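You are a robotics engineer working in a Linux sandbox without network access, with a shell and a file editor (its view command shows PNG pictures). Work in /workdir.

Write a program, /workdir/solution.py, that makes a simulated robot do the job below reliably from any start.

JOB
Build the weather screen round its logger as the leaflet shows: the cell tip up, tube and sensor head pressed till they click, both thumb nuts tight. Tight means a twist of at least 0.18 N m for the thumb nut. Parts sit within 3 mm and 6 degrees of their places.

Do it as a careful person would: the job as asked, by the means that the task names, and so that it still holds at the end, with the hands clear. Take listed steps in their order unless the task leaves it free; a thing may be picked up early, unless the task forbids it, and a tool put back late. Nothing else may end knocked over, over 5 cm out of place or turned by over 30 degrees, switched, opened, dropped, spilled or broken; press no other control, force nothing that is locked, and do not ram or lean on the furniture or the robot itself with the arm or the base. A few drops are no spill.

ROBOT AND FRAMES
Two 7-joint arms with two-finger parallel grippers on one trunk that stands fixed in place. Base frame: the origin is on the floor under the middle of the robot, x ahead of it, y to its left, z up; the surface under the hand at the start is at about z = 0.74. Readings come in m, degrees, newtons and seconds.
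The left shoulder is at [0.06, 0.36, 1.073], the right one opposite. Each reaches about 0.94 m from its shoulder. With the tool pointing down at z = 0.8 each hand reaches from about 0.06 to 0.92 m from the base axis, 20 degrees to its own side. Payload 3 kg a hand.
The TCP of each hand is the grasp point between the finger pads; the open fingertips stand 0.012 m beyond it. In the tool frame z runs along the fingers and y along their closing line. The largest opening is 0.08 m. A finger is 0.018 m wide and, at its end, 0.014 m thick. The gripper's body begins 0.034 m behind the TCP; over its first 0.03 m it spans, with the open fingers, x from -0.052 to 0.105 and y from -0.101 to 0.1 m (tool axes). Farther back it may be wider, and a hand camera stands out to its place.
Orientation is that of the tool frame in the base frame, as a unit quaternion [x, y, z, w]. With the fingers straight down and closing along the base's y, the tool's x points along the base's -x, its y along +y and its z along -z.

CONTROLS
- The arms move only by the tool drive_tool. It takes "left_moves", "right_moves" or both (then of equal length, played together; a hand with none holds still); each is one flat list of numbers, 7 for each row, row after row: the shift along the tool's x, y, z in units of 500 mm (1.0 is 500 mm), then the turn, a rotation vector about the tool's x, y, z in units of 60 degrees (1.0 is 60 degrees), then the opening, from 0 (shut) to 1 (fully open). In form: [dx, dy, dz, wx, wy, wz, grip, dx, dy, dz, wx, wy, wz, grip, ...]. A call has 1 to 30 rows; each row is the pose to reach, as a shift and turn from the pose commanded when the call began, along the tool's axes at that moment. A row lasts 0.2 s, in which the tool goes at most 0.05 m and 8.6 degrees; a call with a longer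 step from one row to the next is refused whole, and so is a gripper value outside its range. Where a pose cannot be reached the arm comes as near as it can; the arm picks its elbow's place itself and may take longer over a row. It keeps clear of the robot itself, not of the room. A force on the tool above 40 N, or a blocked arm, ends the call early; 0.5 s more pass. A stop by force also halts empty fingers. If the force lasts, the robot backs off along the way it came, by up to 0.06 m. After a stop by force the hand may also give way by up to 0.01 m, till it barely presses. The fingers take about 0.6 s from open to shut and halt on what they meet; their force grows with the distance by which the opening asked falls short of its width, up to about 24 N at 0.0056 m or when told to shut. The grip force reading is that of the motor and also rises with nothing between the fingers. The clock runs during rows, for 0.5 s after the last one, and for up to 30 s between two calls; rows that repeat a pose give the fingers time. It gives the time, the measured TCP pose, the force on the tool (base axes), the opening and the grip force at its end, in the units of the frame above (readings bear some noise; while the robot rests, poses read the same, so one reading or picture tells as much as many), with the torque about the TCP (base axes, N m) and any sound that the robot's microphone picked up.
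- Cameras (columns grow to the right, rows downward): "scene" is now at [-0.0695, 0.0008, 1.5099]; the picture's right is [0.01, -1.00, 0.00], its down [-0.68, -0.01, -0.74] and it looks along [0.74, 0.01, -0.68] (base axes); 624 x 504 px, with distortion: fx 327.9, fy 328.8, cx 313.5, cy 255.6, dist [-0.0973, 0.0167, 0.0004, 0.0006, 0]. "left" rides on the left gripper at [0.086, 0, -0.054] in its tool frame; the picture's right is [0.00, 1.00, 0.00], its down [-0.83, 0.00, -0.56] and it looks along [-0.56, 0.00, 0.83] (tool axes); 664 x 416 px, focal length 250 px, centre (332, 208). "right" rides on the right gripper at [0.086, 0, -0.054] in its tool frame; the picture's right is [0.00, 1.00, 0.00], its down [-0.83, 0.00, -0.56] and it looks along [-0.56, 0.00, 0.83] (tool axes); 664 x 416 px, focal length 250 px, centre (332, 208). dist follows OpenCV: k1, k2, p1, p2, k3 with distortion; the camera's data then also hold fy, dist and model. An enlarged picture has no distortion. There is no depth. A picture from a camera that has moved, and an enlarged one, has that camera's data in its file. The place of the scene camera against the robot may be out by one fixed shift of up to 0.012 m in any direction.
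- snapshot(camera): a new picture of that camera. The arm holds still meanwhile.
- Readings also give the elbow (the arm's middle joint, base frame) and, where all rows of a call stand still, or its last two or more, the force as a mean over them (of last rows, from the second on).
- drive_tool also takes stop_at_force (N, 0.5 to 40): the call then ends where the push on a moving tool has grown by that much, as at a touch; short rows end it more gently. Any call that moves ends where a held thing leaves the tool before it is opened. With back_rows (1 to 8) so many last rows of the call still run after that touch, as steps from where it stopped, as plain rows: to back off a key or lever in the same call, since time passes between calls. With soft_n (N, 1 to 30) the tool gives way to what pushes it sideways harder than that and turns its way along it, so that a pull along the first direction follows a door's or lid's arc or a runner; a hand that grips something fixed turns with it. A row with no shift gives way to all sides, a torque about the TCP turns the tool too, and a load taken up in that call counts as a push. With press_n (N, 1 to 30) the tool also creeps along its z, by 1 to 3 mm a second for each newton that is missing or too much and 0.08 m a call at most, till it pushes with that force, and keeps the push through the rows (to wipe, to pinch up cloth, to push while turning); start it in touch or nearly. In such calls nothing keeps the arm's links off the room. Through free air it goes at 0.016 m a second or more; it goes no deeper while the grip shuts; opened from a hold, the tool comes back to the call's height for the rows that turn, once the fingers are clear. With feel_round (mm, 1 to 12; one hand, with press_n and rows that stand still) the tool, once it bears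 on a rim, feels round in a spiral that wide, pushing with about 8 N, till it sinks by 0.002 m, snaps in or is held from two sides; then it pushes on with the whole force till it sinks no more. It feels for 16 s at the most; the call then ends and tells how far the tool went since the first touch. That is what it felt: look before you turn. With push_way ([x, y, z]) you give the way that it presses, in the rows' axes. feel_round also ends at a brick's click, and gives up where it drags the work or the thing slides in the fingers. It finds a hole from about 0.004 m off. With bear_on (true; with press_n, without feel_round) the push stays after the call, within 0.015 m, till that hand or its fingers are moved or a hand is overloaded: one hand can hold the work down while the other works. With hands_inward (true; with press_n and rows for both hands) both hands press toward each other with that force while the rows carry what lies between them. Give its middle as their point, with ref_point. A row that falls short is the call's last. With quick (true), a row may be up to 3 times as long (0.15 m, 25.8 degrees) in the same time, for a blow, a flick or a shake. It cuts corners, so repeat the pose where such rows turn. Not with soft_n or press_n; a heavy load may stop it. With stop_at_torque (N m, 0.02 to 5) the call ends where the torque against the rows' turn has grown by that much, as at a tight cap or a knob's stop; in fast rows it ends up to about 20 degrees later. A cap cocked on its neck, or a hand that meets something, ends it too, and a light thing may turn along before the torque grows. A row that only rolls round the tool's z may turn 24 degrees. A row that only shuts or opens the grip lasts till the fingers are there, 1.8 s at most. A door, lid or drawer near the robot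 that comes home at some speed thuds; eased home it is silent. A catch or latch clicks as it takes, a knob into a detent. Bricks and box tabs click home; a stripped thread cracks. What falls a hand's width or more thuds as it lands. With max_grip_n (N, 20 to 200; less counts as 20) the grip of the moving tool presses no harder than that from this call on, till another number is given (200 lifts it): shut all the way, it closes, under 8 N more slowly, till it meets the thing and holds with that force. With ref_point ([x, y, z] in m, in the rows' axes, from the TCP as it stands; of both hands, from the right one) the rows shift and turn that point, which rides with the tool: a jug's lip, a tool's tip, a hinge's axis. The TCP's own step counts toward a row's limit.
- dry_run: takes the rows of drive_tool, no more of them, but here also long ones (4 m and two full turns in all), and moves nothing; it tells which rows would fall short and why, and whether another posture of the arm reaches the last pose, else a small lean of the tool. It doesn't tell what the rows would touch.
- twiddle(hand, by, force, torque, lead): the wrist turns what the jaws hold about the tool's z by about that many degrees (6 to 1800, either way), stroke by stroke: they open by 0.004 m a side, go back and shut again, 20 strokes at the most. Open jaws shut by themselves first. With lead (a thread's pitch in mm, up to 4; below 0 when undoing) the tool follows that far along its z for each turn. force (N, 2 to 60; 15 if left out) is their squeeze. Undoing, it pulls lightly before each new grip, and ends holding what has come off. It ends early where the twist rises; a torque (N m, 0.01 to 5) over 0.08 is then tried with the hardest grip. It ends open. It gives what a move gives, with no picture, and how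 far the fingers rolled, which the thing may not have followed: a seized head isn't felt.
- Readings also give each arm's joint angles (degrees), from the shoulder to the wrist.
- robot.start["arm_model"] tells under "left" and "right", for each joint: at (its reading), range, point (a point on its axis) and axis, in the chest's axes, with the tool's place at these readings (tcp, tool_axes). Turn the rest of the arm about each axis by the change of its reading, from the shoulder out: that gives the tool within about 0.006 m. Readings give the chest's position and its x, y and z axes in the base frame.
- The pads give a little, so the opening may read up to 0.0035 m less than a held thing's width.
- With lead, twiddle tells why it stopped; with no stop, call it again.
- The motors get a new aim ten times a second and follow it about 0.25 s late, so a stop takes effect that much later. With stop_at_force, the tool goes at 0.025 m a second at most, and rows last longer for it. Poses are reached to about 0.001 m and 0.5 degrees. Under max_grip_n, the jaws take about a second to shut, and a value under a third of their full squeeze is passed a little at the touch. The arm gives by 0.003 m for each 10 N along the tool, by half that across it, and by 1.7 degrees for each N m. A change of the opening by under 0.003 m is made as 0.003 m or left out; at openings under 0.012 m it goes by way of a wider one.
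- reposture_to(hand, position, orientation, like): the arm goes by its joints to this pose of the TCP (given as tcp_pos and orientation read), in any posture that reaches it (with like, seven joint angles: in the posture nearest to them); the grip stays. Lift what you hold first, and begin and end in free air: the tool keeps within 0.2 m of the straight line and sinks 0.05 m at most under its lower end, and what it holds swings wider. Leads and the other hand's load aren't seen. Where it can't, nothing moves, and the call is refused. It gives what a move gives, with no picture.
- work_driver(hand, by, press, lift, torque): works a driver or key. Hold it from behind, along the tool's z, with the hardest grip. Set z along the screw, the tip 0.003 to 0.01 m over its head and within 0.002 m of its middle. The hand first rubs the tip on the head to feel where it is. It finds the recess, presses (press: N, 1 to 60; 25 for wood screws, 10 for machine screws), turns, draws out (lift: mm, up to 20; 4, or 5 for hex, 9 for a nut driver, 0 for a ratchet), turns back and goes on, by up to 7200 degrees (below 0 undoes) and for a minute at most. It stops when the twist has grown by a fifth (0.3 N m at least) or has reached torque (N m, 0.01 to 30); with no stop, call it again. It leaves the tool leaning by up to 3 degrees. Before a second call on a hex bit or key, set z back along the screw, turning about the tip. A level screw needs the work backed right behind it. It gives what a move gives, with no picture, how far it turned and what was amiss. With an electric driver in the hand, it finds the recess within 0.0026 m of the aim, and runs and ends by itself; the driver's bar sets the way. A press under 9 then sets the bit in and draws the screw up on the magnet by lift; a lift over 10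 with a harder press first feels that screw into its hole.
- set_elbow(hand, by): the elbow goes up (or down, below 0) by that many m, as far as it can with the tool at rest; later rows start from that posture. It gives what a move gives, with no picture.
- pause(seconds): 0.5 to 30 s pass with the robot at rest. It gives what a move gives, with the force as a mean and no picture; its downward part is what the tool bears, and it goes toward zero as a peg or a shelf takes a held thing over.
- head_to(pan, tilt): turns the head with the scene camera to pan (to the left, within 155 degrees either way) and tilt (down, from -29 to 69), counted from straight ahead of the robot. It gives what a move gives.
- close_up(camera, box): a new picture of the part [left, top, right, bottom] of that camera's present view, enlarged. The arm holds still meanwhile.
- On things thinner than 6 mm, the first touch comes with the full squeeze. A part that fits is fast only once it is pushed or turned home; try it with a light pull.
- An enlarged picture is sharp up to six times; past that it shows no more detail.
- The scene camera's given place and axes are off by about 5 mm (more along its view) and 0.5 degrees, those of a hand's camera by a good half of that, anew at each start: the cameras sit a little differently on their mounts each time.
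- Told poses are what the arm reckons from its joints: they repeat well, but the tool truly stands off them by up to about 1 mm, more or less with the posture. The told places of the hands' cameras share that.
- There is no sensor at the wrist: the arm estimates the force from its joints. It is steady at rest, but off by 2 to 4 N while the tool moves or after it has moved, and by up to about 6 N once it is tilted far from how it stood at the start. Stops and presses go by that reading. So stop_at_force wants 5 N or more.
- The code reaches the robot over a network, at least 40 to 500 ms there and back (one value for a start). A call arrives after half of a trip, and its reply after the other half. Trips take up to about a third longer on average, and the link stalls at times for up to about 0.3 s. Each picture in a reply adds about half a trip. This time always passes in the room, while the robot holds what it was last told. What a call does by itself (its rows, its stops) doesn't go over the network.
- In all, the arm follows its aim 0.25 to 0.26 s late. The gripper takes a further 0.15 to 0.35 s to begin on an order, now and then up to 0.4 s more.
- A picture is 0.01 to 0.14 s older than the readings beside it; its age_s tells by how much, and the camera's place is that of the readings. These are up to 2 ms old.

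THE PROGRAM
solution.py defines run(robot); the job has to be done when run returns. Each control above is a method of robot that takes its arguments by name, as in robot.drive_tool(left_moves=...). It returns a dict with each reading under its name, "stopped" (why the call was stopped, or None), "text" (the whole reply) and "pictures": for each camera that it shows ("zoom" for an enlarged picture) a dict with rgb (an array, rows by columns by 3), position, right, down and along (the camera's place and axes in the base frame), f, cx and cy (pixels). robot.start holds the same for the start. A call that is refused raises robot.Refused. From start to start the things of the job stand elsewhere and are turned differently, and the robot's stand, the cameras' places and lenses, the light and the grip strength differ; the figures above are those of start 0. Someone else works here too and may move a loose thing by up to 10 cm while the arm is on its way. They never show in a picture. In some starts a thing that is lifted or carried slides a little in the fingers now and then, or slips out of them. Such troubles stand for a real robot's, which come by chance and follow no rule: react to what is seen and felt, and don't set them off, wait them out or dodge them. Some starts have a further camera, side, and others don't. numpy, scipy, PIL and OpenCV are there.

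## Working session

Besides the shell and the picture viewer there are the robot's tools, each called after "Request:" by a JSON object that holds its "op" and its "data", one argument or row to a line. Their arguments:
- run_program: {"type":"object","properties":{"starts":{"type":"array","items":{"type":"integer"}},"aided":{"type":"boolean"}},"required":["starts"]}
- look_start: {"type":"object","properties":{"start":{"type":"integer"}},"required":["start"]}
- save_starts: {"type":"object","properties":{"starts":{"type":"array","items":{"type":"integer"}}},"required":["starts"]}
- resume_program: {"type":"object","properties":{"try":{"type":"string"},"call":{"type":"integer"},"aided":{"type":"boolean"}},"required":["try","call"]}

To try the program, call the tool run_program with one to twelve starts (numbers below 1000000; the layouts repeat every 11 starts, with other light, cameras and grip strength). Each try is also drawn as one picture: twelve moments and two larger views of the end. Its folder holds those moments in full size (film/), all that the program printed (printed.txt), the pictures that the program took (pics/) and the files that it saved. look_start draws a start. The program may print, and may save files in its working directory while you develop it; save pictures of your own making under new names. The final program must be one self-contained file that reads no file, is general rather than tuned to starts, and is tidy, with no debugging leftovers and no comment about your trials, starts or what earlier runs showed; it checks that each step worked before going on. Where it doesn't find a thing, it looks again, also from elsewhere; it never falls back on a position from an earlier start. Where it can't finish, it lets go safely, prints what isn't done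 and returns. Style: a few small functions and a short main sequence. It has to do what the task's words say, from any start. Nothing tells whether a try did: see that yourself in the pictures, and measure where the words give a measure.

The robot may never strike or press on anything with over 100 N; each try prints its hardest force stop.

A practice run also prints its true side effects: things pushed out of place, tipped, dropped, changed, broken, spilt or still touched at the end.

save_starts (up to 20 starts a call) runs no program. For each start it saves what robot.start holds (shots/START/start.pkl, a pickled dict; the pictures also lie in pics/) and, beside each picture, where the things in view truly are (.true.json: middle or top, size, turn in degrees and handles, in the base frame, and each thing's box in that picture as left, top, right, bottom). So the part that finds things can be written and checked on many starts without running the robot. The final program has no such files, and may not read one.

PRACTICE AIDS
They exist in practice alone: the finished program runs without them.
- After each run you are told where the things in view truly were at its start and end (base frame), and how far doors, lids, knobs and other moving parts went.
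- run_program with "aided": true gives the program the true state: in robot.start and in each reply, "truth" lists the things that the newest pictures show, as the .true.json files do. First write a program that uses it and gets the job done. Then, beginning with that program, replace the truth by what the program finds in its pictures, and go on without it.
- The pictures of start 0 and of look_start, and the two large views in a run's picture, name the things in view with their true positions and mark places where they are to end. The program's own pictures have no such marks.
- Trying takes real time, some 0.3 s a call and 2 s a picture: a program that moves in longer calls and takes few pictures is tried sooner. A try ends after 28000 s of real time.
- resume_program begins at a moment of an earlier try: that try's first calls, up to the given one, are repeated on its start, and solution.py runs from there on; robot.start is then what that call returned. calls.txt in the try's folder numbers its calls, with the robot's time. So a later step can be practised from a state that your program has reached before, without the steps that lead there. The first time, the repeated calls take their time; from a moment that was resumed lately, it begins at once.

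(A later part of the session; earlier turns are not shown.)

```bash
cd /workdir && cat dev/build.sh && cat dev/a_parts.py
```

```text
cd /workdir; cat dev/a_parts.py dev/b_seeing.py dev/c_hands.py dev/d_job.py > dev/clean.py
if [ "$1" = clean ]; then cp dev/clean.py solution.py; else cat dev/clean.py dev/x_debug.py $1 > solution.py; fi
python -c "import solution" && wc -l dev/clean.py
"""Builds the weather screen round its logger.

Every part is a turned solid of known profile. The hand cameras find it by its colour and measure it
by fitting its outline: on the table, in the fingers, and again once it is in place. While one hand
sets a part, the other watches from the side. Lengths are in metres, tables in millimetres.
"""
import itertools
from collections import namedtuple
from functools import cached_property

import cv2
import numpy as np
from scipy.optimize import least_squares
from scipy.spatial.transform import Rotation as Rot

MM = 0.001
DEG = np.pi / 180
X, Y, Z = np.eye(3)
LEVEL = Rot.identity()


class Setback(Exception):
    """A step did not work out."""


def unit(v):
    return v / np.maximum(np.linalg.norm(v, axis=-1, keepdims=True), 1e-12)


def turn(axis, degrees):
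    return Rot.from_rotvec(axis * degrees * DEG)


def heading(v):
    return np.arctan2(v[1], v[0]) / DEG


def round_z(count):
    """So many level directions, evenly spread."""
    a = np.linspace(0, 2 * np.pi, count, endpoint=False)
    return np.c_[np.cos(a), np.sin(a), 0 * a]


def span(a, b):
    """Level distance between two points."""
    return float(np.hypot(a[0] - b[0], a[1] - b[1]))


def half_turn(degrees):
    """The same line's angle, between -90 and 90 degrees."""
    return (degrees + 90) % 180 - 90


# ---------------------------------------------------------------- the parts

class Solid:
    """A turned solid. The profile (r, z) runs out along the bottom, up the wall and in along the top;
    creases are the numbers of those corners that show as lines also inside the outline."""

    def __init__(self, profile, creases=()):
        self.rz = np.array(profile, float) * MM
        self.creases = creases
        step = np.roll(self.rz, -1, 0) - self.rz
        self.normals = unit(np.c_[step[:, 1], -step[:, 0]])
        self.radius, self.height = self.rz.max(0)
        self.grid = np.zeros((int(self.height * 1e4) + 4, int(self.radius * 1e4) + 3), np.uint8)
        cv2.fillPoly(self.grid, [np.rint(self.rz * 1e4 + [0, 1]).astype(np.int32)], 1)

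    def contains(self, p):
        row = np.clip(p[..., 2] * 1e4 + 1.5, 0, self.grid.shape[0] - 1).astype(int)
        col = np.clip(np.hypot(p[..., 0], p[..., 1]) * 1e4, 0, self.grid.shape[1] - 1).astype(int)
        return self.grid[row, col] > 0

    def edges(self, eye):
        """Rows of (point, tangent, outward normal) on the lines that show from the eye."""
        far, ahead = np.hypot(eye[0], eye[1]), np.arctan2(eye[1], eye[0])
        rows = []
        for k, (r, z) in enumerate(self.rz):
            (r2, z2), pair = self.rz[(k + 1) % len(self.rz)], self.normals[[k - 1, k]]
            if r > 0:
                a = np.linspace(0, 2 * np.pi, int(np.clip(r * 5000, 16, 90)), endpoint=False)
                facing = pair[:, :1] * (far * np.cos(a) - r) + pair[:, 1:] * (eye[2] - z) > 0
                convex = pair[0, 0] * pair[1, 1] > pair[0, 1] * pair[1, 0]
                a = ahead + a[(facing[0] != facing[1]) & convex | facing.all(0) & (k in self.creases)]
                out, (nr, nz) = np.c_[np.cos(a), np.sin(a), 0 * a], unit(pair.sum(0))
                rows.append(np.stack([out * r + z * Z, np.cross(Z, out), out * nr + nz * Z], 1))
            nr, nz = pair[1]
            count = min(int(np.hypot(r2 - r, z2 - z) / MM), 50)
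            cosine = (r - nz / nr * (eye[2] - z)) / max(far, 1e-6) if nr > 0.1 else 2
            if abs(cosine) < 1 and count > 1:
                a = ahead + np.repeat([1, -1], count) * np.arccos(cosine)
                s = np.tile((np.arange(count) + 0.5) / count, 2)[:, None]
                out = np.c_[np.cos(a), np.sin(a), 0 * a]
                along = out * (r2 - r) + (z2 - z) * Z
                rows.append(np.stack([out * r + z * Z + s * along, unit(along), out * nr + nz * Z], 1))
        return np.concatenate(rows)


TABLE, BOARD = 0.74, 9 * MM
ROD_X, ROD_TOP, DISC_TOP, PLATE_TOP = 43 * MM, 136.5 * MM, 31 * MM, 14.6 * MM
SKIRT = [(53, 12.2), (65, 0), (67.6, 0), (67.6, 1), (54.2, 14.6)]
ROD = Solid([(0, 0), (3, 0), (3, 104), (1.9, 105.5), (0, 105.5)])
SOLIDS = {
    'base': Solid([(0, 28.3), (56, 28.3), (56, 31), (15, 31), (15, 52.5), (10.7, 52.5), (10.7, 31), (0, 31)]),
    'ring': Solid([(25.7, 12.2)] + SKIRT + [(28.6, 14.6), (28.6, 23.4), (25.7, 23.4)], creases=(5,)),
    'roof': Solid([(0, 12.2)] + SKIRT + [(19.2, 14.6), (19.2, 38), (0, 38)], creases=(5,)),
    'spacer': Solid([(3.4, 0), (6.5, 0), (7, 0.5), (7, 15.5), (6.5, 16), (3.4, 16)]),
    'tube': Solid([(0, 0), (9, 0), (10, 1), (10, 83), (12.4, 83), (12.4, 87.3), (10, 87.3), (10, 95), (0, 95)]),
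    'cell': Solid([(0, 0), (6.5, 0), (7.25, 0.8), (7.25, 23.3), (6.2, 24.3), (0, 24.3)]),
    'head': Solid([(0, 0), (13, 0), (13.4, 0.4), (13.4, 22.2), (12.4, 23.2), (0, 23.2)]),
    'nut': Solid([(0, 0), (7.5, 0), (7.5, 23.4), (12.2, 23.4), (12.8, 24), (12.8, 36), (11.8, 37), (0, 37)]),
}
# Each part's colour, and the height (mm) at which it shows best.
LOOKS = {'base': ('white', 31), 'ring': ('white', 13), 'roof': ('white', 13), 'spacer': ('grey', 12),
         'head': ('grey', 20), 'cell': ('violet', 20), 'tube': ('orange', 85), 'nut': ('blue', 34)}
# Colours as logarithms: lightness against the table, red against green, blue against green.
TINTS = [('grey', (-1.0, 0, -0.02)), ('grey', (-0.15, 0, 0.02)), ('violet', (-0.45, 0.22, 0.3)),
         ('blue', (-0.4, -0.33, 0.45)), ('orange', (-0.7, 0.6, -0.62)), ('white', (0.45, 0, 0)),
         ('board', (0.1, 0.17, -0.24)), ('table', (-0.2, -0.3, 0))]
# How a part is held, in mm: the TCP's height over its bottom, the width between the fingers, how much
# wider they open to take it and to leave it, and how deep they put it on at the most.
Grip = namedtuple('Grip', 'height width take leave depth')
GRIPS = {
    'spacer': Grip(18, 13, 18, 5.5, 40), 'ring': Grip(30.3, 56, 20, 11, 41), 'roof': Grip(39, 37.5, 22, 9, 30),
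    'tube': Grip(102, 19, 20, 9, 30), 'cell': Grip(29.3, 13.5, 18, 10, 30), 'head': Grip(25, 26, 18, 10, 30),
    'nut': Grip(38, 24.5, 15, 11, 30),
}
# The leaflet, in mm from the middle of the base's bottom: each part's place along the rods' line, the
# height of its bottom when it is home, and the height of its bottom when it begins to go on.
Step = namedtuple('Step', 'kind x home mouth')
STOREY, RODS = 18.3, (-43, 43)


def spacers(storey):
    return [Step('spacer', x, 31 + STOREY * storey, 136.5) for x in RODS]


LEAFLET = [step for k in range(4) for step in spacers(k) + [Step('ring', 0, 35 + STOREY * k, 124.3)]]
LEAFLET += [Step('tube', 0, 30.7, 52.5), Step('cell', 0, 111, 125.7), Step('head', 0, 117.5, 135.3)]
LEAFLET += spacers(4) + [Step('roof', 0, 35 + STOREY * 4, 124.3)]
LEAFLET += [Step('nut', x, 129, 136.5) for x in RODS]
TIGHT_NUTS = [Step('nut', x, 122.8, 129) for x in RODS]
CLICKING = ('tube', 'head')


class Thing:
    """A part at a pose: pos is the middle of its bottom, and its x runs through the rods' holes.
    Its pieces are solids at their offsets; the base gains one for each part that is put on."""

    def __init__(self, kind, pos, rot=LEVEL, pieces=None):
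        self.kind, self.pos, self.rot, self.solid = kind, np.array(pos, float), rot, SOLIDS[kind]
        rods = [(ROD, side * ROD_X * X + DISC_TOP * Z) for side in (1, -1) if kind == 'base']
        self.pieces = pieces or [(self.solid, 0 * Z)] + rods
        self.wide = kind in ('base', 'ring', 'roof')

    @property
    def axis(self):
        return self.rot.apply(Z)

    @property
    def yaw(self):
        return heading(self.rot.apply(X))

    @property
    def top(self):
        return max(at[2] + solid.height for solid, at in self.pieces)

    @property
    def pivot(self):
        """The point just under its top, about which it would turn in the fingers."""
        return self.world((self.solid.height - 4 * MM) * Z)

    def world(self, local):
        return self.pos + local @ self.rot.as_matrix().T

    def local(self, points):
        return (points - self.pos) @ self.rot.as_matrix()

    def at(self, pos, rot):
        return Thing(self.kind, pos, rot, self.pieces)

    def posts(self, *places):
        """Only its slim pieces at these places (mm) along its x."""
        slim = [(solid, at) for solid, at in self.pieces if solid.radius < 0.02 and round(at[0] / MM) in places]
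        return Thing(self.kind, self.pos, self.rot, slim)

    def moved(self, step, axes=LEVEL):
        """Shifted by step[:3] and turned about its pivot by step[3:], both along the given axes."""
        spin = Rot.from_rotvec(axes.apply(step[3:]))
        return self.at(self.pivot + axes.apply(step[:3]) + spin.apply(self.pos - self.pivot), spin * self.rot)

    def contains(self, points):
        local = self.local(points)
        return np.any([solid.contains(local - at) for solid, at in self.pieces], 0)

    def edges(self, eye):
        return np.concatenate([solid.edges(self.local(eye) - at) + [at, 0 * Z, 0 * Z] for solid, at in self.pieces])
```

```bash
cd /workdir && cat dev/b_seeing.py
```

```text
# ---------------------------------------------------------------- seeing

class View:
    """A hand camera's picture. mount is how that camera sits off its told place (shift, turn);
    hands are the (position, orientation, boxes) of what stands in its way; white is its colour cast."""

    def __init__(self, picture, mount=np.zeros(6), hands=(), white=np.zeros(3)):
        self.picture, self.hands, self.f = picture, hands, picture['f']
        self.centre = np.array([picture['cx'], picture['cy']]) - 0.5
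        self.image = cv2.GaussianBlur(picture['rgb'].astype(np.float32), (0, 0), 0.7)
        self.log = np.log(self.image + 10) - np.float32(white)
        self.told = Rot.from_matrix(np.array([picture[k] for k in ('right', 'down', 'along')]).T)
        self.remount(mount)

    def remount(self, mount):
        self.eye = self.picture['position'] + self.told.apply(mount[:3])
        self.axes = (self.told * Rot.from_rotvec(mount[3:])).as_matrix()

    @property
    def frame(self):
        """Axes with z along the middle line of sight and a level x."""
        ahead = unit(self.axes @ [*(np.array(self.image.shape[1::-1]) / 2 - self.centre), self.f])
        across = unit(np.cross(ahead, Z))
        return Rot.from_matrix(np.c_[across, np.cross(ahead, across), ahead])

    def project(self, points):
        q = (points - self.eye) @ self.axes
        return q[..., :2] / np.maximum(q[..., 2:], 0.005) * self.f + self.centre

    def scale(self, point):
        """Pixels to a millimetre at that point."""
        return self.f * MM / max((point - self.eye) @ self.axes[:, 2], 0.02)

    @cached_property
    def tints(self):
        """For each pixel, the number of the nearest colour in TINTS."""
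        red, green, blue = self.log.transpose(2, 0, 1)
        table = red - green <= np.percentile(red - green, 25)
        colour = np.stack([green - np.median(green[table]), red - green, blue - green], -1)
        return np.argmin([np.linalg.norm((colour - tint) * [0.5, 1, 1], axis=-1) for _, tint in TINTS], 0)

    def mask(self, colour):
        return np.float32([name == colour for name, _ in TINTS])[self.tints]

    def frames(self, uv):
        return ((uv > 3) & (uv < np.array(self.image.shape[1::-1]) - 4)).all(-1)

    def shows(self, points):
        """Whether the points lie in the picture, with no hand in front of them."""
        shown = self.frames(self.project(points))
        for pos, rot, boxes in self.hands:
            eye, rays = rot.inv().apply(self.eye - pos), (points - self.eye) @ rot.as_matrix() + 1e-9
            for low, high in boxes:
                a, b = (low - eye) / rays, (high - eye) / rays
                enter, leave = np.minimum(a, b).max(-1), np.maximum(a, b).min(-1)
                shown &= (enter > leave) | (enter < 0) | (enter > 1)
        return shown


def sample(image, uv):
    grid = uv.astype(np.float32).reshape(-1, uv.shape[-2], 2)
    values = cv2.remap(image, grid, None, cv2.INTER_LINEAR, borderMode=cv2.BORDER_REPLICATE)
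    return values.reshape(uv.shape[:-1] + image.shape[2:])


def outline(view, thing, others=()):
    """The thing's lines that nothing hides: points in its own axes, and their normals in the picture."""
    local, tangent, outward = thing.edges(view.eye).transpose(1, 0, 2)
    start = thing.world(local + 0.4 * MM * outward)
    keep = view.shows(start)
    rays = start[keep, None] + unit(view.eye - start[keep])[:, None] * np.arange(1, 140, 1.5)[:, None] * MM
    near = [t for t in (thing, *others) if span(t.pos, thing.pos) < 0.2]
    keep[keep] = ~np.any([t.contains(rays).any(1) for t in near], 0)
    along = unit(view.project(thing.world(local + 1e-4 * tangent)) - view.project(thing.world(local)))
    return local[keep], along[keep, ::-1] * [1, -1]


def steps_over(**ranges):
    """All combinations of shifts (x, y, z, in mm) and turns (rx, ry, rz, in degrees), each (limit, step)."""
    values = []
    for name, size in zip(('x', 'y', 'z', 'rx', 'ry', 'rz'), (MM,) * 3 + (DEG,) * 3):
        limit, step = ranges.get(name, (0, 1))
        values.append(np.arange(-limit, limit + step / 2, step) * size)
    return np.array(list(itertools.product(*values)))


def search(views, thing, steps, coarse, others=(), axes=LEVEL):
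    """Of the given steps (shift, turn), the one that lays the thing's outline best on the pictures."""
    spins = Rot.from_rotvec(axes.apply(steps[:, 3:])).as_matrix().transpose(0, 2, 1)
    pivots = (thing.pivot + axes.apply(steps[:, :3]))[:, None]
    score = -0.03 * ((steps / (steps.max(0) + 1e-9)) ** 2).sum(1)
    for view in views:
        local, normal = (a[::1 + len(a) // 250] for a in outline(view, thing, others))
        if len(local) > 7:
            uv = view.project((thing.world(local) - thing.pivot) @ spins + pivots)
            width = max(1.0, 0.7 * coarse * view.scale(thing.pivot))
            smooth = cv2.GaussianBlur(view.log, (0, 0), width / 2)
            change = np.linalg.norm(sample(smooth, uv + width * normal) - sample(smooth, uv - width * normal), axis=-1)
            score += (np.tanh(change / 0.5) * view.frames(uv)).sum(1) / max(len(local), 80)
    return thing.moved(steps[score.argmax()], axes)


def match(view, thing, lines, reach):
    """The picture's edges within reach pixels of the thing's lines, as (point, normal, pixel)."""
    local, normal = lines
    uv, s = view.project(thing.world(local)), np.arange(-reach - 1.5, reach + 1.6, 0.5)
    across = uv[:, None] + s[:, None] * normal[:, None]
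    beside = (normal[:, ::-1] * [1, -1])[:, None]
    colour = np.mean([sample(view.image, across + k * beside) for k in (-1.5, 0, 1.5)], 0)
    slope, s = np.linalg.norm(colour[:, 4:] - colour[:, :-4], axis=2), s[3:-3]
    before, here, after = slope[:, :-2], slope[:, 1:-1], slope[:, 2:]
    peaks = here * (here >= before) * (here >= after) * (here > 9)
    pick = np.arange(len(uv)), (peaks * np.exp(-(s / reach) ** 2)).argmax(1)
    bend = np.minimum(before[pick] - 2 * here[pick] + after[pick], -1e-6)
    offset = s[pick[1]] + 0.25 * (before[pick] - after[pick]) / bend
    found = (peaks[pick] > 0) & view.frames(uv)
    return local[found], normal[found], (uv + offset[:, None] * normal)[found]


def misfit(view, thing, edges):
    local, normal, seen = edges
    return ((view.project(thing.world(local)) - seen) * normal).sum(1)


def tempered(errors, scale):
    """Errors whose squares grow only slowly beyond scale, so that stray edges count little."""
    return np.sign(errors) * np.sqrt(np.log1p((errors / scale) ** 2))


def refine(views, thing, slack, others=(), axes=LEVEL):
    """Fits the outline; slack is how far (3 in mm, 3 in degrees) the pose may be out along the axes.
    Gives the thing and the share of its outline that lies on edges."""
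    slack, x = np.array(slack) * np.repeat([MM, DEG], 3), np.zeros(6)
    sights = [(v, outline(v, thing, others), v.scale(thing.pivot)) for v in views]
    sights = [sight for sight in sights if len(sight[1][0]) > 11]
    if not sights:
        return thing, 0.0
    for mm in (2.0, 1.2, 0.7, 0.4, 0.4):
        reaches = [max(mm * pixels, 1 + 1.5 * mm) for _, _, pixels in sights]
        found = [(view, match(view, thing.moved(x * slack, axes), lines, reach), reach, len(lines[0]))
                 for (view, lines, _), reach in zip(sights, reaches)]

        def errors(x):
            trial = thing.moved(x * slack, axes)
            return np.concatenate([x] + [tempered(misfit(view, trial, edges), reach / 3) * mm * np.sqrt(250 / max(count, 50))
                                         for view, edges, reach, count in found])
        x = least_squares(errors, x, max_nfev=10).x
    thing = thing.moved(x * slack, axes)
    good = sum((abs(misfit(view, thing, edges)) < reach / 2).sum() for view, edges, reach, _ in found)
    return thing, good / sum(count for *_, count in found)


def blobs(view, kind, ground):
    """Places on the ground, at that height, where the picture has the colour and size of the kind."""
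    radius, colour, height = SOLIDS[kind].radius, LOOKS[kind][0], LOOKS[kind][1] * MM
    middle = view.eye + view.axes[:, 2] * (ground - view.eye[2]) / view.axes[2, 2]
    offsets = np.arange(-0.3, 0.3, radius / 5)
    plane = np.stack(np.meshgrid(middle[0] + offsets, middle[1] + offsets, [ground + height]), -1)[:, :, 0]
    ink = cv2.GaussianBlur(view.mask(colour), (0, 0), view.scale(middle) * radius / MM / 10)
    ink, seen = sample(ink, view.project(plane)), np.float32(view.shows(plane))
    r = np.hypot(*np.mgrid[-9:10, -9:10]) / 5

    def mean(kernel):
        kernel = np.float32(kernel / kernel.sum())
        cover = cv2.filter2D(seen, -1, kernel)
        return cv2.filter2D(ink * seen, -1, kernel) / np.maximum(cover, 0.01), cover
    (inner, cover), (outer, _) = mean((r < 0.95) & (r >= 0.4 * (radius > 0.03))), mean((r > 1.15) & (r < 1.8))
    contrast = (inner - outer) * (cover > 0.8)
    peaks = (contrast >= cv2.dilate(contrast, np.ones((11, 11)))) & (contrast > 0.35)
    return plane[peaks][np.argsort(-contrast[peaks])] - height * Z


def with_rods(view, base):
    """Turns the base so that its rods lie on the two upright streaks."""
    points = base.pos + round_z(360)[:, None] * ROD_X + np.arange(34, 134, 4)[:, None] * MM * Z
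    side = unit(np.cross(points - view.eye, Z)) * 5.5 * MM
    here, left, right = (sample(view.log, view.project(points + k * side)) for k in (0, 1, -1))
    streak = np.tanh(np.minimum(*(np.linalg.norm(here - s, axis=-1) for s in (left, right))) / 0.3)
    return base.at(base.pos, turn(Z, streak.mean(1).reshape(2, -1).sum(0).argmax() - 180))


def with_holes(views, thing):
    """Turns a ring or roof about its axis so that its holes lie on the spots in its plain top, if any show."""
    rims = round_z(16) * np.array([2.4, 4.4])[:, None, None] * MM
    points = thing.world(round_z(720)[:, None, None] * ROD_X + PLATE_TOP * Z + rims)
    score = 0
    for view in views:
        inner, outer = sample(view.log, view.project(points)).transpose(1, 0, 2, 3)
        plain = np.median(outer, 1, keepdims=True)
        spot, clutter = (np.tanh(np.linalg.norm(c - plain, axis=-1) / 0.2).mean(1) for c in (inner, outer))
        score += (np.maximum(spot - 1.5 * clutter, 0) * view.shows(points).all((1, 2))).reshape(2, -1).sum(0)
    if score.max() < 0.15:
        return thing
    near = score.argmax() + np.arange(-6, 7)
    yaw = np.average(near / 2, weights=np.maximum(score[near % 360] - score.max() / 2, 0))
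    return thing.at(thing.pos, thing.rot * turn(Z, half_turn(yaw)))


def standing(view, thing, others=(), slack=1.0):
    """Measures a part that stands near where it is thought to be, at a height known to slack mm."""
    step, lean = 2 if thing.wide else 1, 1.5 * (thing.kind == 'tube')
    thing = search([view], thing, steps_over(x=(10 * step, step), y=(10 * step, step)), step, others)
    thing, quality = refine([view], thing, [5, 5, slack, lean, lean, 0], others)
    if thing.kind == 'base':
        return refine([view], with_rods(view, thing), [5, 5, slack, 0, 0, 5], others)
    return with_holes([view], thing) if thing.wide else thing, quality


def circle(view, image, thing, radius, height):
    """The image's values on a level circle round the thing's axis."""
    return sample(image, view.project(thing.world(round_z(24) * radius + height * Z)))


def looks_right(view, thing):
    """Whether the thing has its kind's colour; a ring also has a hole where the roof has none."""
    colour, height = LOOKS[thing.kind]
    body, middle = (circle(view, view.mask(colour), thing, k * thing.solid.radius, height * MM) for k in (0.7, 0.15))
    return body.mean() > 0.5 and (not thing.wide or (middle.mean() > 0.5) == (thing.kind == 'roof'))


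def parts_in(view, kind, table, others):
    """The parts of that kind that stand in the picture, on the table or on a board."""
    found = []
    for place in blobs(view, kind, table + BOARD / 2)[:30]:
        thing = Thing(kind, place)
        board, bare = (circle(view, view.mask(name), thing, thing.solid.radius + 9 * MM, 0).mean()
                       for name in ('board', 'table'))
        thing.pos[2] = table + BOARD * (board > 0.5 * bare and not thing.wide)
        thing, quality = standing(view, thing, others)
        if board + bare > 0.45 and quality > (0.45 if kind == 'tube' else 0.6) and looks_right(view, thing):
            found.append((quality, thing))
    return found


def align(view, thing, others=()):
    """Shifts the view across its line of sight till it shows the thing just where that is reckoned to be;
    says how well it fits."""
    seen = search([view], thing, steps_over(x=(3, 1), y=(2, 1)), 1, others, view.frame)
    seen, quality = refine([view], seen, [1, 1, 0.2, 0, 0, 0], others, view.frame)
    view.eye = view.eye + thing.pos - seen.pos
    return quality


def triangulate(views, part, others):
    """Where the part is by these views; each counts most for the level direction across its line of sight."""
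    rows, values = [0.1 * np.eye(3)], [0 * Z]
    for view in views:
        eye = view.eye
        if align(view, part, others) > 0.35:
            rows.append(view.frame.as_matrix().T * [[1], [0.15], [0]])
            values.append(rows[-1] @ (eye - view.eye))
    shift = np.linalg.lstsq(np.concatenate(rows), np.concatenate(values), rcond=None)[0]
    return part.at(part.pos + shift, with_holes(views, part).rot if part.wide else part.rot)


def calibrate(views, base):
    """How the camera sits on its mount, and where the base is, from views of it from several sides."""
    slack, x = np.array([5, 5, 5, 1, 1, 1, 20, 20, 20, 0, 0, 10]) * np.tile(np.repeat([MM, DEG], 3), 2), np.zeros(12)
    fits = [standing(view, base, slack=5)[0] for view in views]
    for reach in (3.0, 2.0, 1.5):
        edges = [match(view, fit, outline(view, fit), reach) for view, fit in zip(views, fits)]

        def errors(x, loose=1):
            for view in views:
                view.remount((x * slack)[:6])
            trial = base.moved((x * slack)[6:])
            return np.concatenate([x] + [tempered(misfit(v, trial, e), loose * reach / 3) for v, e in zip(views, edges)])
        x = least_squares(errors, least_squares(errors, x, args=(8,)).x).x
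        fits = [base.moved((x * slack)[6:])] * len(views)
    quality = (abs(errors(x)[12:]) < 1).sum() / sum(len(outline(view, fits[0])[0]) for view in views)
    return (x * slack)[:6], fits[0], quality
```

```bash
cd /workdir && cat dev/c_hands.py
```

```text
# ---------------------------------------------------------------- the hands

FULL_OPENING = 80 * MM


def pointing(yaw, pitch):
    """The tool straight down, then pitched forward about its closing line and turned about the upright."""
    return turn(Z, yaw) * turn(Y, -pitch) * turn(Y, 180)


def hand_boxes(width):
    """Fingers, palm and camera as boxes (low corner, high corner) in the tool's axes."""
    y = width / 2 / MM
    finger = np.array([[(-6, y, 4), (6, y + 15, 12)], [(-9.5, y, -12), (9.5, y + 15, 8.5)],
                       [(-11, y + 6, -19), (11, y + 19, -12)], [(-12, y + 10, -36), (12, y + 29, -19)]])
    body = [[(-35, -102, -160), (35, 102, -35)], [(35, -25, -90), (105, 25, -35)]]
    return np.sort(np.concatenate([finger, finger * [1, -1, 1], body]), axis=1) * MM


def clearance(pos, rot, width, things, ground):
    """How near the hand at that pose comes to the things, or twice as near as it comes to the ground."""
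    share = np.array(list(itertools.product(np.linspace(0, 1, 4), np.linspace(0, 1, 9), [1])))
    points = pos + rot.apply(np.concatenate([low + share * (high - low) for low, high in hand_boxes(width)]))
    gap = 2 * (points[:, 2].min() - ground)
    for thing in things:
        for solid, at in thing.pieces if span(thing.pos, pos) < 0.2 else ():
            offset = points - thing.world(at)
            beside, above = np.hypot(offset[:, :1], offset[:, 1:2]) - solid.rz[:, 0], offset[:, 2:] - solid.rz[:, 1]
            gap = min(gap, np.maximum(beside, above).min())
    return gap


class Hand:
    """One arm with its gripper and camera. held is the part in its fingers, in the tool's axes."""

    def __init__(self, robot, side):
        self.robot, self.side, self.sign = robot, side, 1 if side == 'left' else -1
        self.shoulder = np.array([0.06, 0.36 * self.sign, 1.073])
        self.mount, self.white, self.held, self.clicked = np.zeros(6), np.zeros(3), None, False
        self.read(robot.start)
        self.opening, self.aim = self.width, self.pos
        self.lens = robot.start['pictures'][side]
        self.eye = self.rot.inv().apply(self.lens['position'] - self.pos)
        self.gaze = self.rot.inv() * View(self.lens).told

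    def read(self, reply):
        self.pos = np.array(reply[self.side + '_tcp_pos'])
        self.rot = Rot.from_quat(reply[self.side + '_orientation'])
        self.width, self.joints = reply[self.side + '_grip_width'], reply[self.side + '_joint angles']
        self.clicked |= any(line.startswith('heard') and ('snap' in line or 'click' in line)
                            for line in reply['text'].splitlines())
        return reply

    @property
    def part(self):
        return self.held.at(self.pos + self.rot.apply(self.held.pos), self.rot * self.held.rot)

    @part.setter
    def part(self, thing):
        self.held = thing.at(self.rot.inv().apply(thing.pos - self.pos), self.rot.inv() * thing.rot)

    def spare_reach(self, pos, rot):
        """How much farther the arm could stretch at that pose."""
        wrist = pos - 0.207 * rot.apply(Z) - self.shoulder
        along = wrist @ rot.apply(Z)
        return 0.718 - np.hypot(along, np.sqrt(wrist @ wrist - along ** 2) - 0.088)

    def drive(self, pos=None, rot=None, step=45 * MM, rest=1, **options):
        """One straight move, with some rows of rest at its end. The arm stops a little off the place that it
        is sent to, its aim, from which the next move counts."""
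        pos = self.aim if pos is None else pos
        shift = self.rot.inv().apply(pos - self.aim)
        spin = 0 * Z if rot is None else (self.rot.inv() * rot).as_rotvec() / DEG
        count = int(np.clip(np.ceil(max(np.linalg.norm(shift) / step, np.linalg.norm(spin) / 8)), 1, 30 - rest))
        shares = np.minimum(np.arange(1, count + rest + 1) / count, 1)
        rows = [[*shift * s / 0.5, *spin * s / 60, min(self.opening / FULL_OPENING, 1)] for s in shares]
        reply = self.read(self.robot.drive_tool(**{self.side + '_moves': np.ravel(rows).tolist()}, **options))
        self.aim = (pos + self.pos) / 2 if np.linalg.norm(pos - self.pos) < 1.3 * MM else self.pos
        if self.held and abs(self.width / MM - GRIPS[self.held.kind].width) > 4:
            kind, self.held = self.held.kind, None
            raise Setback(f'the {kind} slipped out of the fingers')
        return reply

    def move(self, pos, rot=None, within=2 * MM):
        """Goes through free air till the tool is that near the pose."""
        rot = self.rot if rot is None else rot
        for _ in range(4):
            if np.linalg.norm(pos - self.pos) + 0.03 * (rot * self.rot.inv()).magnitude() < within:
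                return
            stopped = self.drive(pos, rot, rest=2)['stopped']
        if np.linalg.norm(pos - self.pos) > within + 3 * MM:
            raise Setback(f'the {self.side} hand did not get where it was sent ({stopped})')

    def travel(self, pos, rot, height):
        """Up to the height, across, and down to the pose."""
        if span(pos, self.pos) > 15 * MM or (rot * self.rot.inv()).magnitude() > 8 * DEG:
            self.move(self.pos + max(height - self.pos[2], 0) * Z, within=10 * MM)
            self.move(pos + max(height - pos[2], 0) * Z, rot, within=6 * MM)
        self.move(pos, rot)

    @property
    def wound(self):
        """Whether the shoulder has wound itself up, its first joint against its third."""
        return abs(self.joints[2]) > 45

    def unwind(self):
        like = [self.joints[0] + self.joints[2], self.joints[1], 0, *self.joints[3:]]
        self.read(self.robot.reposture_to(hand=self.side, position=self.pos.tolist(),
                                          orientation=self.rot.as_quat().tolist(), like=like))
        self.aim = self.pos

    def grip(self, opening):
        self.opening = opening
        self.held = None if opening else self.held
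        self.drive(rest=0)

    def lower(self, by, step, force=10):
        """Goes straight down till it meets that force; gives how far it came."""
        start = self.pos[2]
        self.drive(self.aim - by * Z, step=step, stop_at_force=force)
        return start - self.pos[2]

    def press(self, force):
        self.drive(self.aim - MM * Z, rest=12, press_n=force, push_way=self.rot.inv().apply(-Z).tolist())

    def viewpoint(self, point, distance, yaw, pitch, raised=0):
        """The pose from which the camera sees the point, that many degrees from its axis toward the fingers."""
        rot = pointing(yaw, pitch)
        ray = (rot * self.gaze * turn(X, -raised)).apply(Z)
        return point - distance * ray - rot.apply(self.eye), rot

    def picture(self, point, field):
        """An enlarged picture that shows about field metres round the point, from top to bottom."""
        q = (self.rot * self.gaze).inv().apply(point - self.pos - self.rot.apply(self.eye)) - self.mount[:3]
        size = np.array(self.lens['rgb'].shape[1::-1])
        half = size / 2 * np.clip(field * self.lens['f'] / q[2] / size[1], 1 / 6, 0.98)
        middle = np.clip(q[:2] / q[2] * self.lens['f'] + [self.lens['cx'], self.lens['cy']], half, size - half)
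        box = np.rint(np.r_[middle - half, middle + half]).astype(int).tolist()
        return self.robot.close_up(camera=self.side, box=box)['pictures']['zoom']
```

```bash
cd /workdir && cat dev/d_job.py
```

```text
# ---------------------------------------------------------------- the job

# Spots of the table that a hand looks at, y toward its own side, in the order in which it tries them.
SPOTS = [(0.66, 0.3), (0.87, 0.3), (0.76, 0.0), (0.6, 0.05), (0.9, 0.1), (0.58, 0.45), (0.86, 0.5)]
# Views of the base for calibration: distance, yaw toward the other side, pitch.
ROUND_THE_BASE = [(0.32, 25, 5), (0.23, 70, 5), (0.23, 60, 35), (0.23, -20, 35), (0.25, -20, 5)]


class Job:
    """The two hands, the base with all that is on it, and the loose parts that have been seen."""

    def __init__(self, robot):
        self.robot, self.hands = robot, [Hand(robot, 'right'), Hand(robot, 'left')]
        self.base, self.loose = Thing('base', [0.76, 0, TABLE]), []

    @property
    def table(self):
        return self.base.pos[2]

    def other(self, hand):
        return self.hands[hand is self.hands[0]]

    def look(self, hand, point, field):
        hands = [(h.pos, h.rot, hand_boxes(h.width)) for h in self.hands]
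        return View(hand.picture(point, field), hand.mount, hands, hand.white)

    def travel(self, hand, pos, rot):
        hanging = max(25, GRIPS[hand.held.kind].height if hand.held else 0) * MM
        hand.travel(pos, rot, self.table + self.base.top + hanging + 20 * MM)

    def park(self, hand):
        hand.opening = FULL_OPENING
        self.travel(hand, np.array([0.55, 0.35 * hand.sign, self.table + 0.28]), pointing(0, 0))

    def watch(self, hand):
        """Brings the hand to where it sees the top of the rods from the side, clear of the other."""
        hand.opening = FULL_OPENING
        self.travel(hand, *hand.viewpoint(self.base.world(ROD_TOP * Z), 0.4, -46 * hand.sign, 22, 9))
        if hand.wound:
            hand.unwind()

    def view_of(self, hand, spot):
        point = np.array([spot[0], spot[1] * hand.sign, self.table])
        yaw = heading(point - hand.shoulder)
        hand.opening = FULL_OPENING
        self.travel(hand, *hand.viewpoint(point, 0.37, yaw, -10 if span(point, hand.shoulder) < 0.83 else 0))
        return self.look(hand, point, 0.3)

    def find_base(self):
        for spot, hand in itertools.product(sorted(SPOTS, key=lambda s: span(s, self.base.pos)), self.hands):
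            self.park(self.other(hand))
            view = self.view_of(hand, spot)
            fits = [standing(view, self.base.at(place, LEVEL), slack=5) for place in blobs(view, 'base', self.table)]
            base, quality = max(fits, key=lambda fit: fit[1], default=(None, 0))
            if quality > 0.45:
                self.base = base
                return
        raise Setback('the base was not found')

    def calibrate(self, hand):
        self.park(self.other(hand))
        middle, views = self.base.world(0.07 * Z), []
        for distance, yaw, pitch in ROUND_THE_BASE:
            self.travel(hand, *hand.viewpoint(middle, distance, -hand.sign * yaw, pitch))
            views.append(self.look(hand, middle, 0.19))
        hand.mount, self.base, quality = calibrate(views, self.base)
        if quality < 0.5:
            raise Setback(f'the {hand.side} camera could not be calibrated')
        white = np.median([circle(view, view.log, self.base, 30 * MM, DISC_TOP) for view in views], (0, 1))
        hand.white = hand.white + white - white[1]

    def survey(self, hand, spot):
        """Looks at a spot of the table and brings the list of loose parts there up to date."""
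        view = self.view_of(hand, spot)
        self.loose = [t for t in self.loose if not view.shows(t.world(t.solid.radius * np.r_[[X, -X, Y, -Y]])).all()]
        found = [fit for kind in GRIPS for fit in parts_in(view, kind, self.table, [self.base])]
        for _, thing in sorted(found, key=lambda fit: -fit[0]):
            if all(span(thing.pos, t.pos) > 0.7 * (thing.solid.radius + t.solid.radius) for t in self.loose + [self.base]):
                self.loose.append(thing)

    # ------------------------------------------------------------ taking a part

    def strain(self, hand, pos, rot, width, things, ample):
        """How awkward that pose is for the hand; infinite where it cannot be had."""
        reach = min(hand.spare_reach(pos + up * Z, rot) for up in (0, 0.06))
        room = clearance(pos, rot, width * MM, things, self.table) if reach > 2 * MM else 0
        if room < 2 * MM:
            return np.inf
        askew = heading(-rot.apply(X))
        return 3 * max(0, 1 - reach / 0.02) ** 2 + 5 * max(0, 1 - room / ample) ** 2 + (askew / 50) ** 2

    def plan(self, part, step):
        """The hand for this part and how it is turned at the part and at the base, or None."""
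        grip, yaws = GRIPS[part.kind], np.arange(-80, 81, 8)
        take = part.world(grip.height * MM * Z)
        leave = self.base.world(np.array([step.x, 0, max(step.home, step.mouth - grip.depth) + grip.height]) * MM)
        things = [t for t in self.loose if t is not part] + [self.base]
        for hand in sorted(self.hands, key=lambda h: span(h.shoulder, take)):
            options = []
            for pitch in range(10, 41, 5):
                here = [pointing(yaw, pitch) for yaw in yaws]
                there = [pointing(half_turn(yaw + self.base.yaw - part.yaw), pitch) for yaw in yaws] if part.wide else here
                first = [self.strain(hand, take, rot, grip.width + grip.take, things, 16 * MM) for rot in here]
                second = [self.strain(hand, leave, rot, grip.width + grip.leave, [self.base], 6 * MM) for rot in there]
                for i, j in zip(range(len(yaws)), range(len(yaws)) if part.wide else itertools.repeat(np.argmin(second))):
                    options.append((first[i] + second[j] + ((pitch - 15) / 20) ** 2, here[i], there[j]))
            cost, here, there = min(options, key=lambda option: option[0])
            if cost < np.inf:
                return hand, here, there

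    def choose(self, step):
        """The part for this step that is nearest to the base and can be taken; looks round if none is known."""
        for spot, hand in [(None, None)] + list(itertools.product(SPOTS, self.hands)):
            if spot:
                self.watch(self.other(hand))
                self.survey(hand, spot)
            for part in sorted(self.loose, key=lambda t: span(t.pos, self.base.pos)):
                plan = part.kind == step.kind and self.plan(part, step)
                if plan:
                    return part, *plan
        raise Setback(f'no {step.kind} was found within reach')

    def field(self, thing):
        return max(thing.solid.height + 45 * MM, 2.2 * thing.solid.radius)

    def approach(self, step):
        """Brings a hand to just over a part, and looks again till that stays where it was seen."""
        grip = GRIPS[step.kind]
        for _ in range(6):
            part, hand, here, there = self.choose(step)
            for h in self.hands:
                if h is not hand or h.wound:
                    self.watch(h)
            hand.opening = (grip.width + grip.take) * MM
            self.travel(hand, part.world((part.solid.height + 24 * MM) * Z), here)
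            self.loose.remove(part)
            view = self.look(hand, part.world(0.6 * part.solid.height * Z), self.field(part))
            seen, quality = standing(view, part, self.loose + [self.base], 0.5)
            if quality < 0.45:
                self.survey(hand, part.pos[:2] * [1, hand.sign])
            elif span(seen.pivot, part.pivot) > 7 * MM or abs(half_turn(seen.yaw - part.yaw)) > 4:
                self.loose.append(seen)
            else:
                return seen, hand, there
        raise Setback(f'the {step.kind} did not stay where it was seen')

    def take(self, step):
        part, hand, there = self.approach(step)
        grip = GRIPS[step.kind]
        point = part.world(grip.height * MM * Z)
        hand.move(np.r_[point[:2], hand.pos[2] - 4 * MM], within=1.1 * MM)
        way = hand.pos[2] - point[2]
        if hand.lower(way, 4 * MM) < way - 2 * MM:
            raise Setback(f'the fingers met something on the way down to the {step.kind}')
        hand.grip(0)
        hand.part, self.source = part, (part, hand.rot)
        hand.drive(hand.pos + 0.03 * Z, step=8 * MM, rest=0)
        return hand, there

    # ------------------------------------------------------------ putting it on

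    def seat(self, step, height):
        return Thing(step.kind, self.base.world(np.array([step.x, 0, height]) * MM), self.base.rot)

    def holding_at(self, hand, goal, rot):
        """The pose of the tool, near that orientation, in which the held part is at the goal."""
        part = rot * hand.held.rot
        rot = Rot.from_rotvec(np.cross(part.apply(Z), goal.axis)) * rot
        if goal.wide:
            rot = turn(Z, half_turn(goal.yaw - heading((rot * hand.held.rot).apply(X)))) * rot
        return goal.pos - rot.apply(hand.held.pos), rot

    def sight(self, hand, step):
        """Measures the part in the fingers, and then with both cameras where it is against what it goes onto."""
        part = hand.part
        views = [self.look(h, part.world(0.2 * part.solid.height * Z), self.field(part)) for h in (hand, self.other(hand))]
        part = search(views[:1], part, steps_over(x=(8, 1), z=(8, 1), ry=(20, 2.5)), 1, [self.base], hand.rot)
        part, quality = refine(views[:1], part, [2, 1.5, 2, 0.7, 3, 0.7], [self.base], hand.rot)
        if quality < 0.35:
            raise Setback(f'the {part.kind} does not sit right in the fingers')
        offset = part.pos - views[0].eye
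        if max(align(view, self.base, [part]) for view in views) < 0.35:
            raise Setback('the base is not where it was')
        for view in views:
            align(view, self.base.posts(*(RODS if part.wide else [step.x])), [self.base, part])
        part, _ = refine(views, part.at(views[0].eye + offset, part.rot), [1, 1, 1, 0, 0, 0], [self.base])
        hand.part = with_holes(views, part) if part.wide else part

    def line_up(self, hand, step, rot):
        """Brings the held part to just over the place where it goes on."""
        hover = self.seat(step, self.base.top / MM + 12)
        self.travel(hand, *self.holding_at(hand, hover, rot))
        for _ in range(4):
            self.sight(hand, step)
            pos, rot = self.holding_at(hand, hover, hand.rot)
            if np.linalg.norm(pos - hand.pos) < 2.5 * MM and (rot * hand.rot.inv()).magnitude() < 3 * DEG:
                break
            hand.move(pos, rot, within=1.2 * MM)
        hand.move(*self.holding_at(hand, self.seat(step, step.mouth + 4), hand.rot), within=1.1 * MM)

    def short_of(self, hand, height):
        return hand.part.pos[2] - self.table - height * MM

    def insert(self, hand, step, rot):
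        """Lowers the held part onto its rod or into its socket, feeling its way."""
        end = max(step.home, step.mouth - GRIPS[step.kind].depth)
        for _ in range(4):
            self.line_up(hand, step, rot)
            hand.lower(self.short_of(hand, step.mouth - 5), 1.5 * MM)
            if self.short_of(hand, step.mouth - 5) < 1.5 * MM:
                hand.lower(self.short_of(hand, end), 3 * MM, force=17)
            if self.short_of(hand, end) < 4.5 * MM:
                return
            hand.move(hand.pos + (15 * MM - self.short_of(hand, step.mouth)) * Z)
        raise Setback(f'the {step.kind} did not go on')

    def let_go(self, hand):
        grip = GRIPS[hand.held.kind]
        above = hand.pos + 0.04 * Z
        hand.grip((grip.width + grip.leave) * MM)
        hand.move(above, within=5 * MM)

    def height_of(self, step):
        """How high over its home the part of this step is seen; infinite where it is not seen."""
        part = self.seat(step, step.home)
        for hand in sorted(self.hands, key=lambda h: -span(h.pos, part.pos)):
            view = self.look(hand, part.world(part.solid.height / 2 * Z), self.field(part))
            align(view, self.base, [part])
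            seen, quality = refine([view], part, [0.5, 0.5, 4, 1, 1, 1], [self.base])
            if quality > 0.4:
                return seen.pos[2] - part.pos[2]
        return np.inf

    def is_home(self, step):
        return abs(self.height_of(step)) < 2 * MM

    def push_home(self, hand, step):
        """Presses on the part's top with shut fingers."""
        hand.grip(0)
        hand.move(self.seat(step, step.home).world((SOLIDS[step.kind].height + 25 * MM) * Z), within=1.1 * MM)
        hand.lower(15 * MM, 1.5 * MM)
        hand.press(30)
        hand.move(hand.pos + 0.04 * Z)

    def fit(self, step):
        hand, rot = self.take(step)
        hand.clicked = step.kind not in CLICKING
        self.insert(hand, step, rot)
        if not hand.clicked:
            hand.press(28)
        self.let_go(hand)
        if not hand.clicked:
            self.push_home(hand, step)
        if not hand.clicked:
            raise Setback(f'the {step.kind} did not click')

    def locate(self):
        """Measures the base anew with both cameras, in case it has been pushed or moved."""
        for hand in self.hands:
            self.watch(hand)
        base = self.base
        for field, limit, step in (0.2, 16, 1), (0.4, 120, 4), (0.2, 6, 1):
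            views = [self.look(hand, base.world(0.08 * Z), field) for hand in self.hands]
            base = search(views, base, steps_over(x=(limit, step), y=(limit, step), rz=(30 * (limit < 9), 2)), step)
            base, _ = refine(views, base, [3, 3, 0, 0, 0, 3])
            if step == 1 and min(align(view, base) for view in views) > 0.35:
                self.base = base
                return
        raise Setback('the base is not where it was')

    def tighten(self, step):
        nut = self.seat(step, (step.home + step.mouth) / 2)
        self.base.pieces = [(solid, at) for solid, at in self.base.pieces if solid is not nut.solid or at[0] * step.x < 0]
        hand = min(self.hands, key=lambda h: span(h.shoulder, nut.pos))
        self.watch(self.other(hand))
        rot = pointing(heading(nut.pos - hand.shoulder), 0)
        hand.opening = 40 * MM
        self.travel(hand, nut.world(63 * MM * Z), rot)
        nut = search([self.look(hand, nut.pivot, self.field(nut))], nut, steps_over(z=(4, 1)), 1, [self.base])
        for _ in range(9):
            nut, _ = refine([self.look(hand, nut.pivot, self.field(nut))], nut, [3, 3, 2, 0, 0, 0], [self.base])
            hand.move(nut.world(38 * MM * Z), rot, within=1.1 * MM)
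            reply = hand.read(self.robot.twiddle(hand=hand.side, by=480, lead=1.0, torque=0.26, force=15))
            hand.opening, hand.aim = hand.width, hand.pos
            if 'torque' in (reply['stopped'] or ''):
                hand.move(hand.pos + 0.04 * Z)
                self.locate()
                return
            nut.pos[2] -= 1.3 * MM
        raise Setback('the nut did not get tight')

    # ------------------------------------------------------------ when a step goes wrong

    def free(self, hand):
        """Puts what the hand holds back where it came from, and lifts the hand."""
        if hand.held:
            part, rot = self.source
            self.travel(hand, *self.holding_at(hand, part.at(part.pos + 12 * MM * Z, part.rot), rot))
            hand.lower(20 * MM, 2 * MM)
            self.let_go(hand)
        hand.move(hand.pos + 0.04 * Z)

    def recover(self):
        for hand in self.hands:
            self.free(hand)
        self.locate()
        for hand in self.hands:
            for spot in SPOTS[:2]:
                self.survey(hand, spot)
            self.watch(hand)

    def persist(self, action, step):
        """Does a step and sees that its part is home; after a setback, looks round and tries again."""
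        for attempt in range(4):
            try:
                if attempt:
                    self.recover()
                if not attempt or step in TIGHT_NUTS or not self.is_home(step):
                    action(step)
                    if not self.is_home(step):
                        raise Setback(f'the {step.kind} is not home')
                return self.base.pieces.append((SOLIDS[step.kind], np.array([step.x, 0, step.home]) * MM))
            except (Setback, self.robot.Refused) as setback:
                last = setback
        raise last

    def get_ready(self):
        for attempt in range(3):
            try:
                self.find_base()
                for hand in self.hands:
                    self.calibrate(hand)
                    for spot in SPOTS[:2]:
                        self.survey(hand, spot)
                return
            except (Setback, self.robot.Refused) as setback:
                last = setback
        raise last

    def stand_clear(self):
        for hand, action in itertools.product(self.hands, (self.free, self.park)):
            try:
                action(hand)
            except (Setback, self.robot.Refused) as setback:
                print('While standing clear:', setback)


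def run(robot):
    job = Job(robot)
    to_do = [(job.fit, step) for step in LEAFLET] + [(job.tighten, step) for step in TIGHT_NUTS]
    try:
        job.get_ready()
        while to_do:
            job.persist(*to_do[0])
            del to_do[0]
        print('The weather screen is built.')
    except (Setback, robot.Refused) as setback:
        print(f'Stopped, since {setback}. Not done:', ', '.join(f'{action.__name__} {step.kind}' for action, step in to_do))
    job.stand_clear()
```

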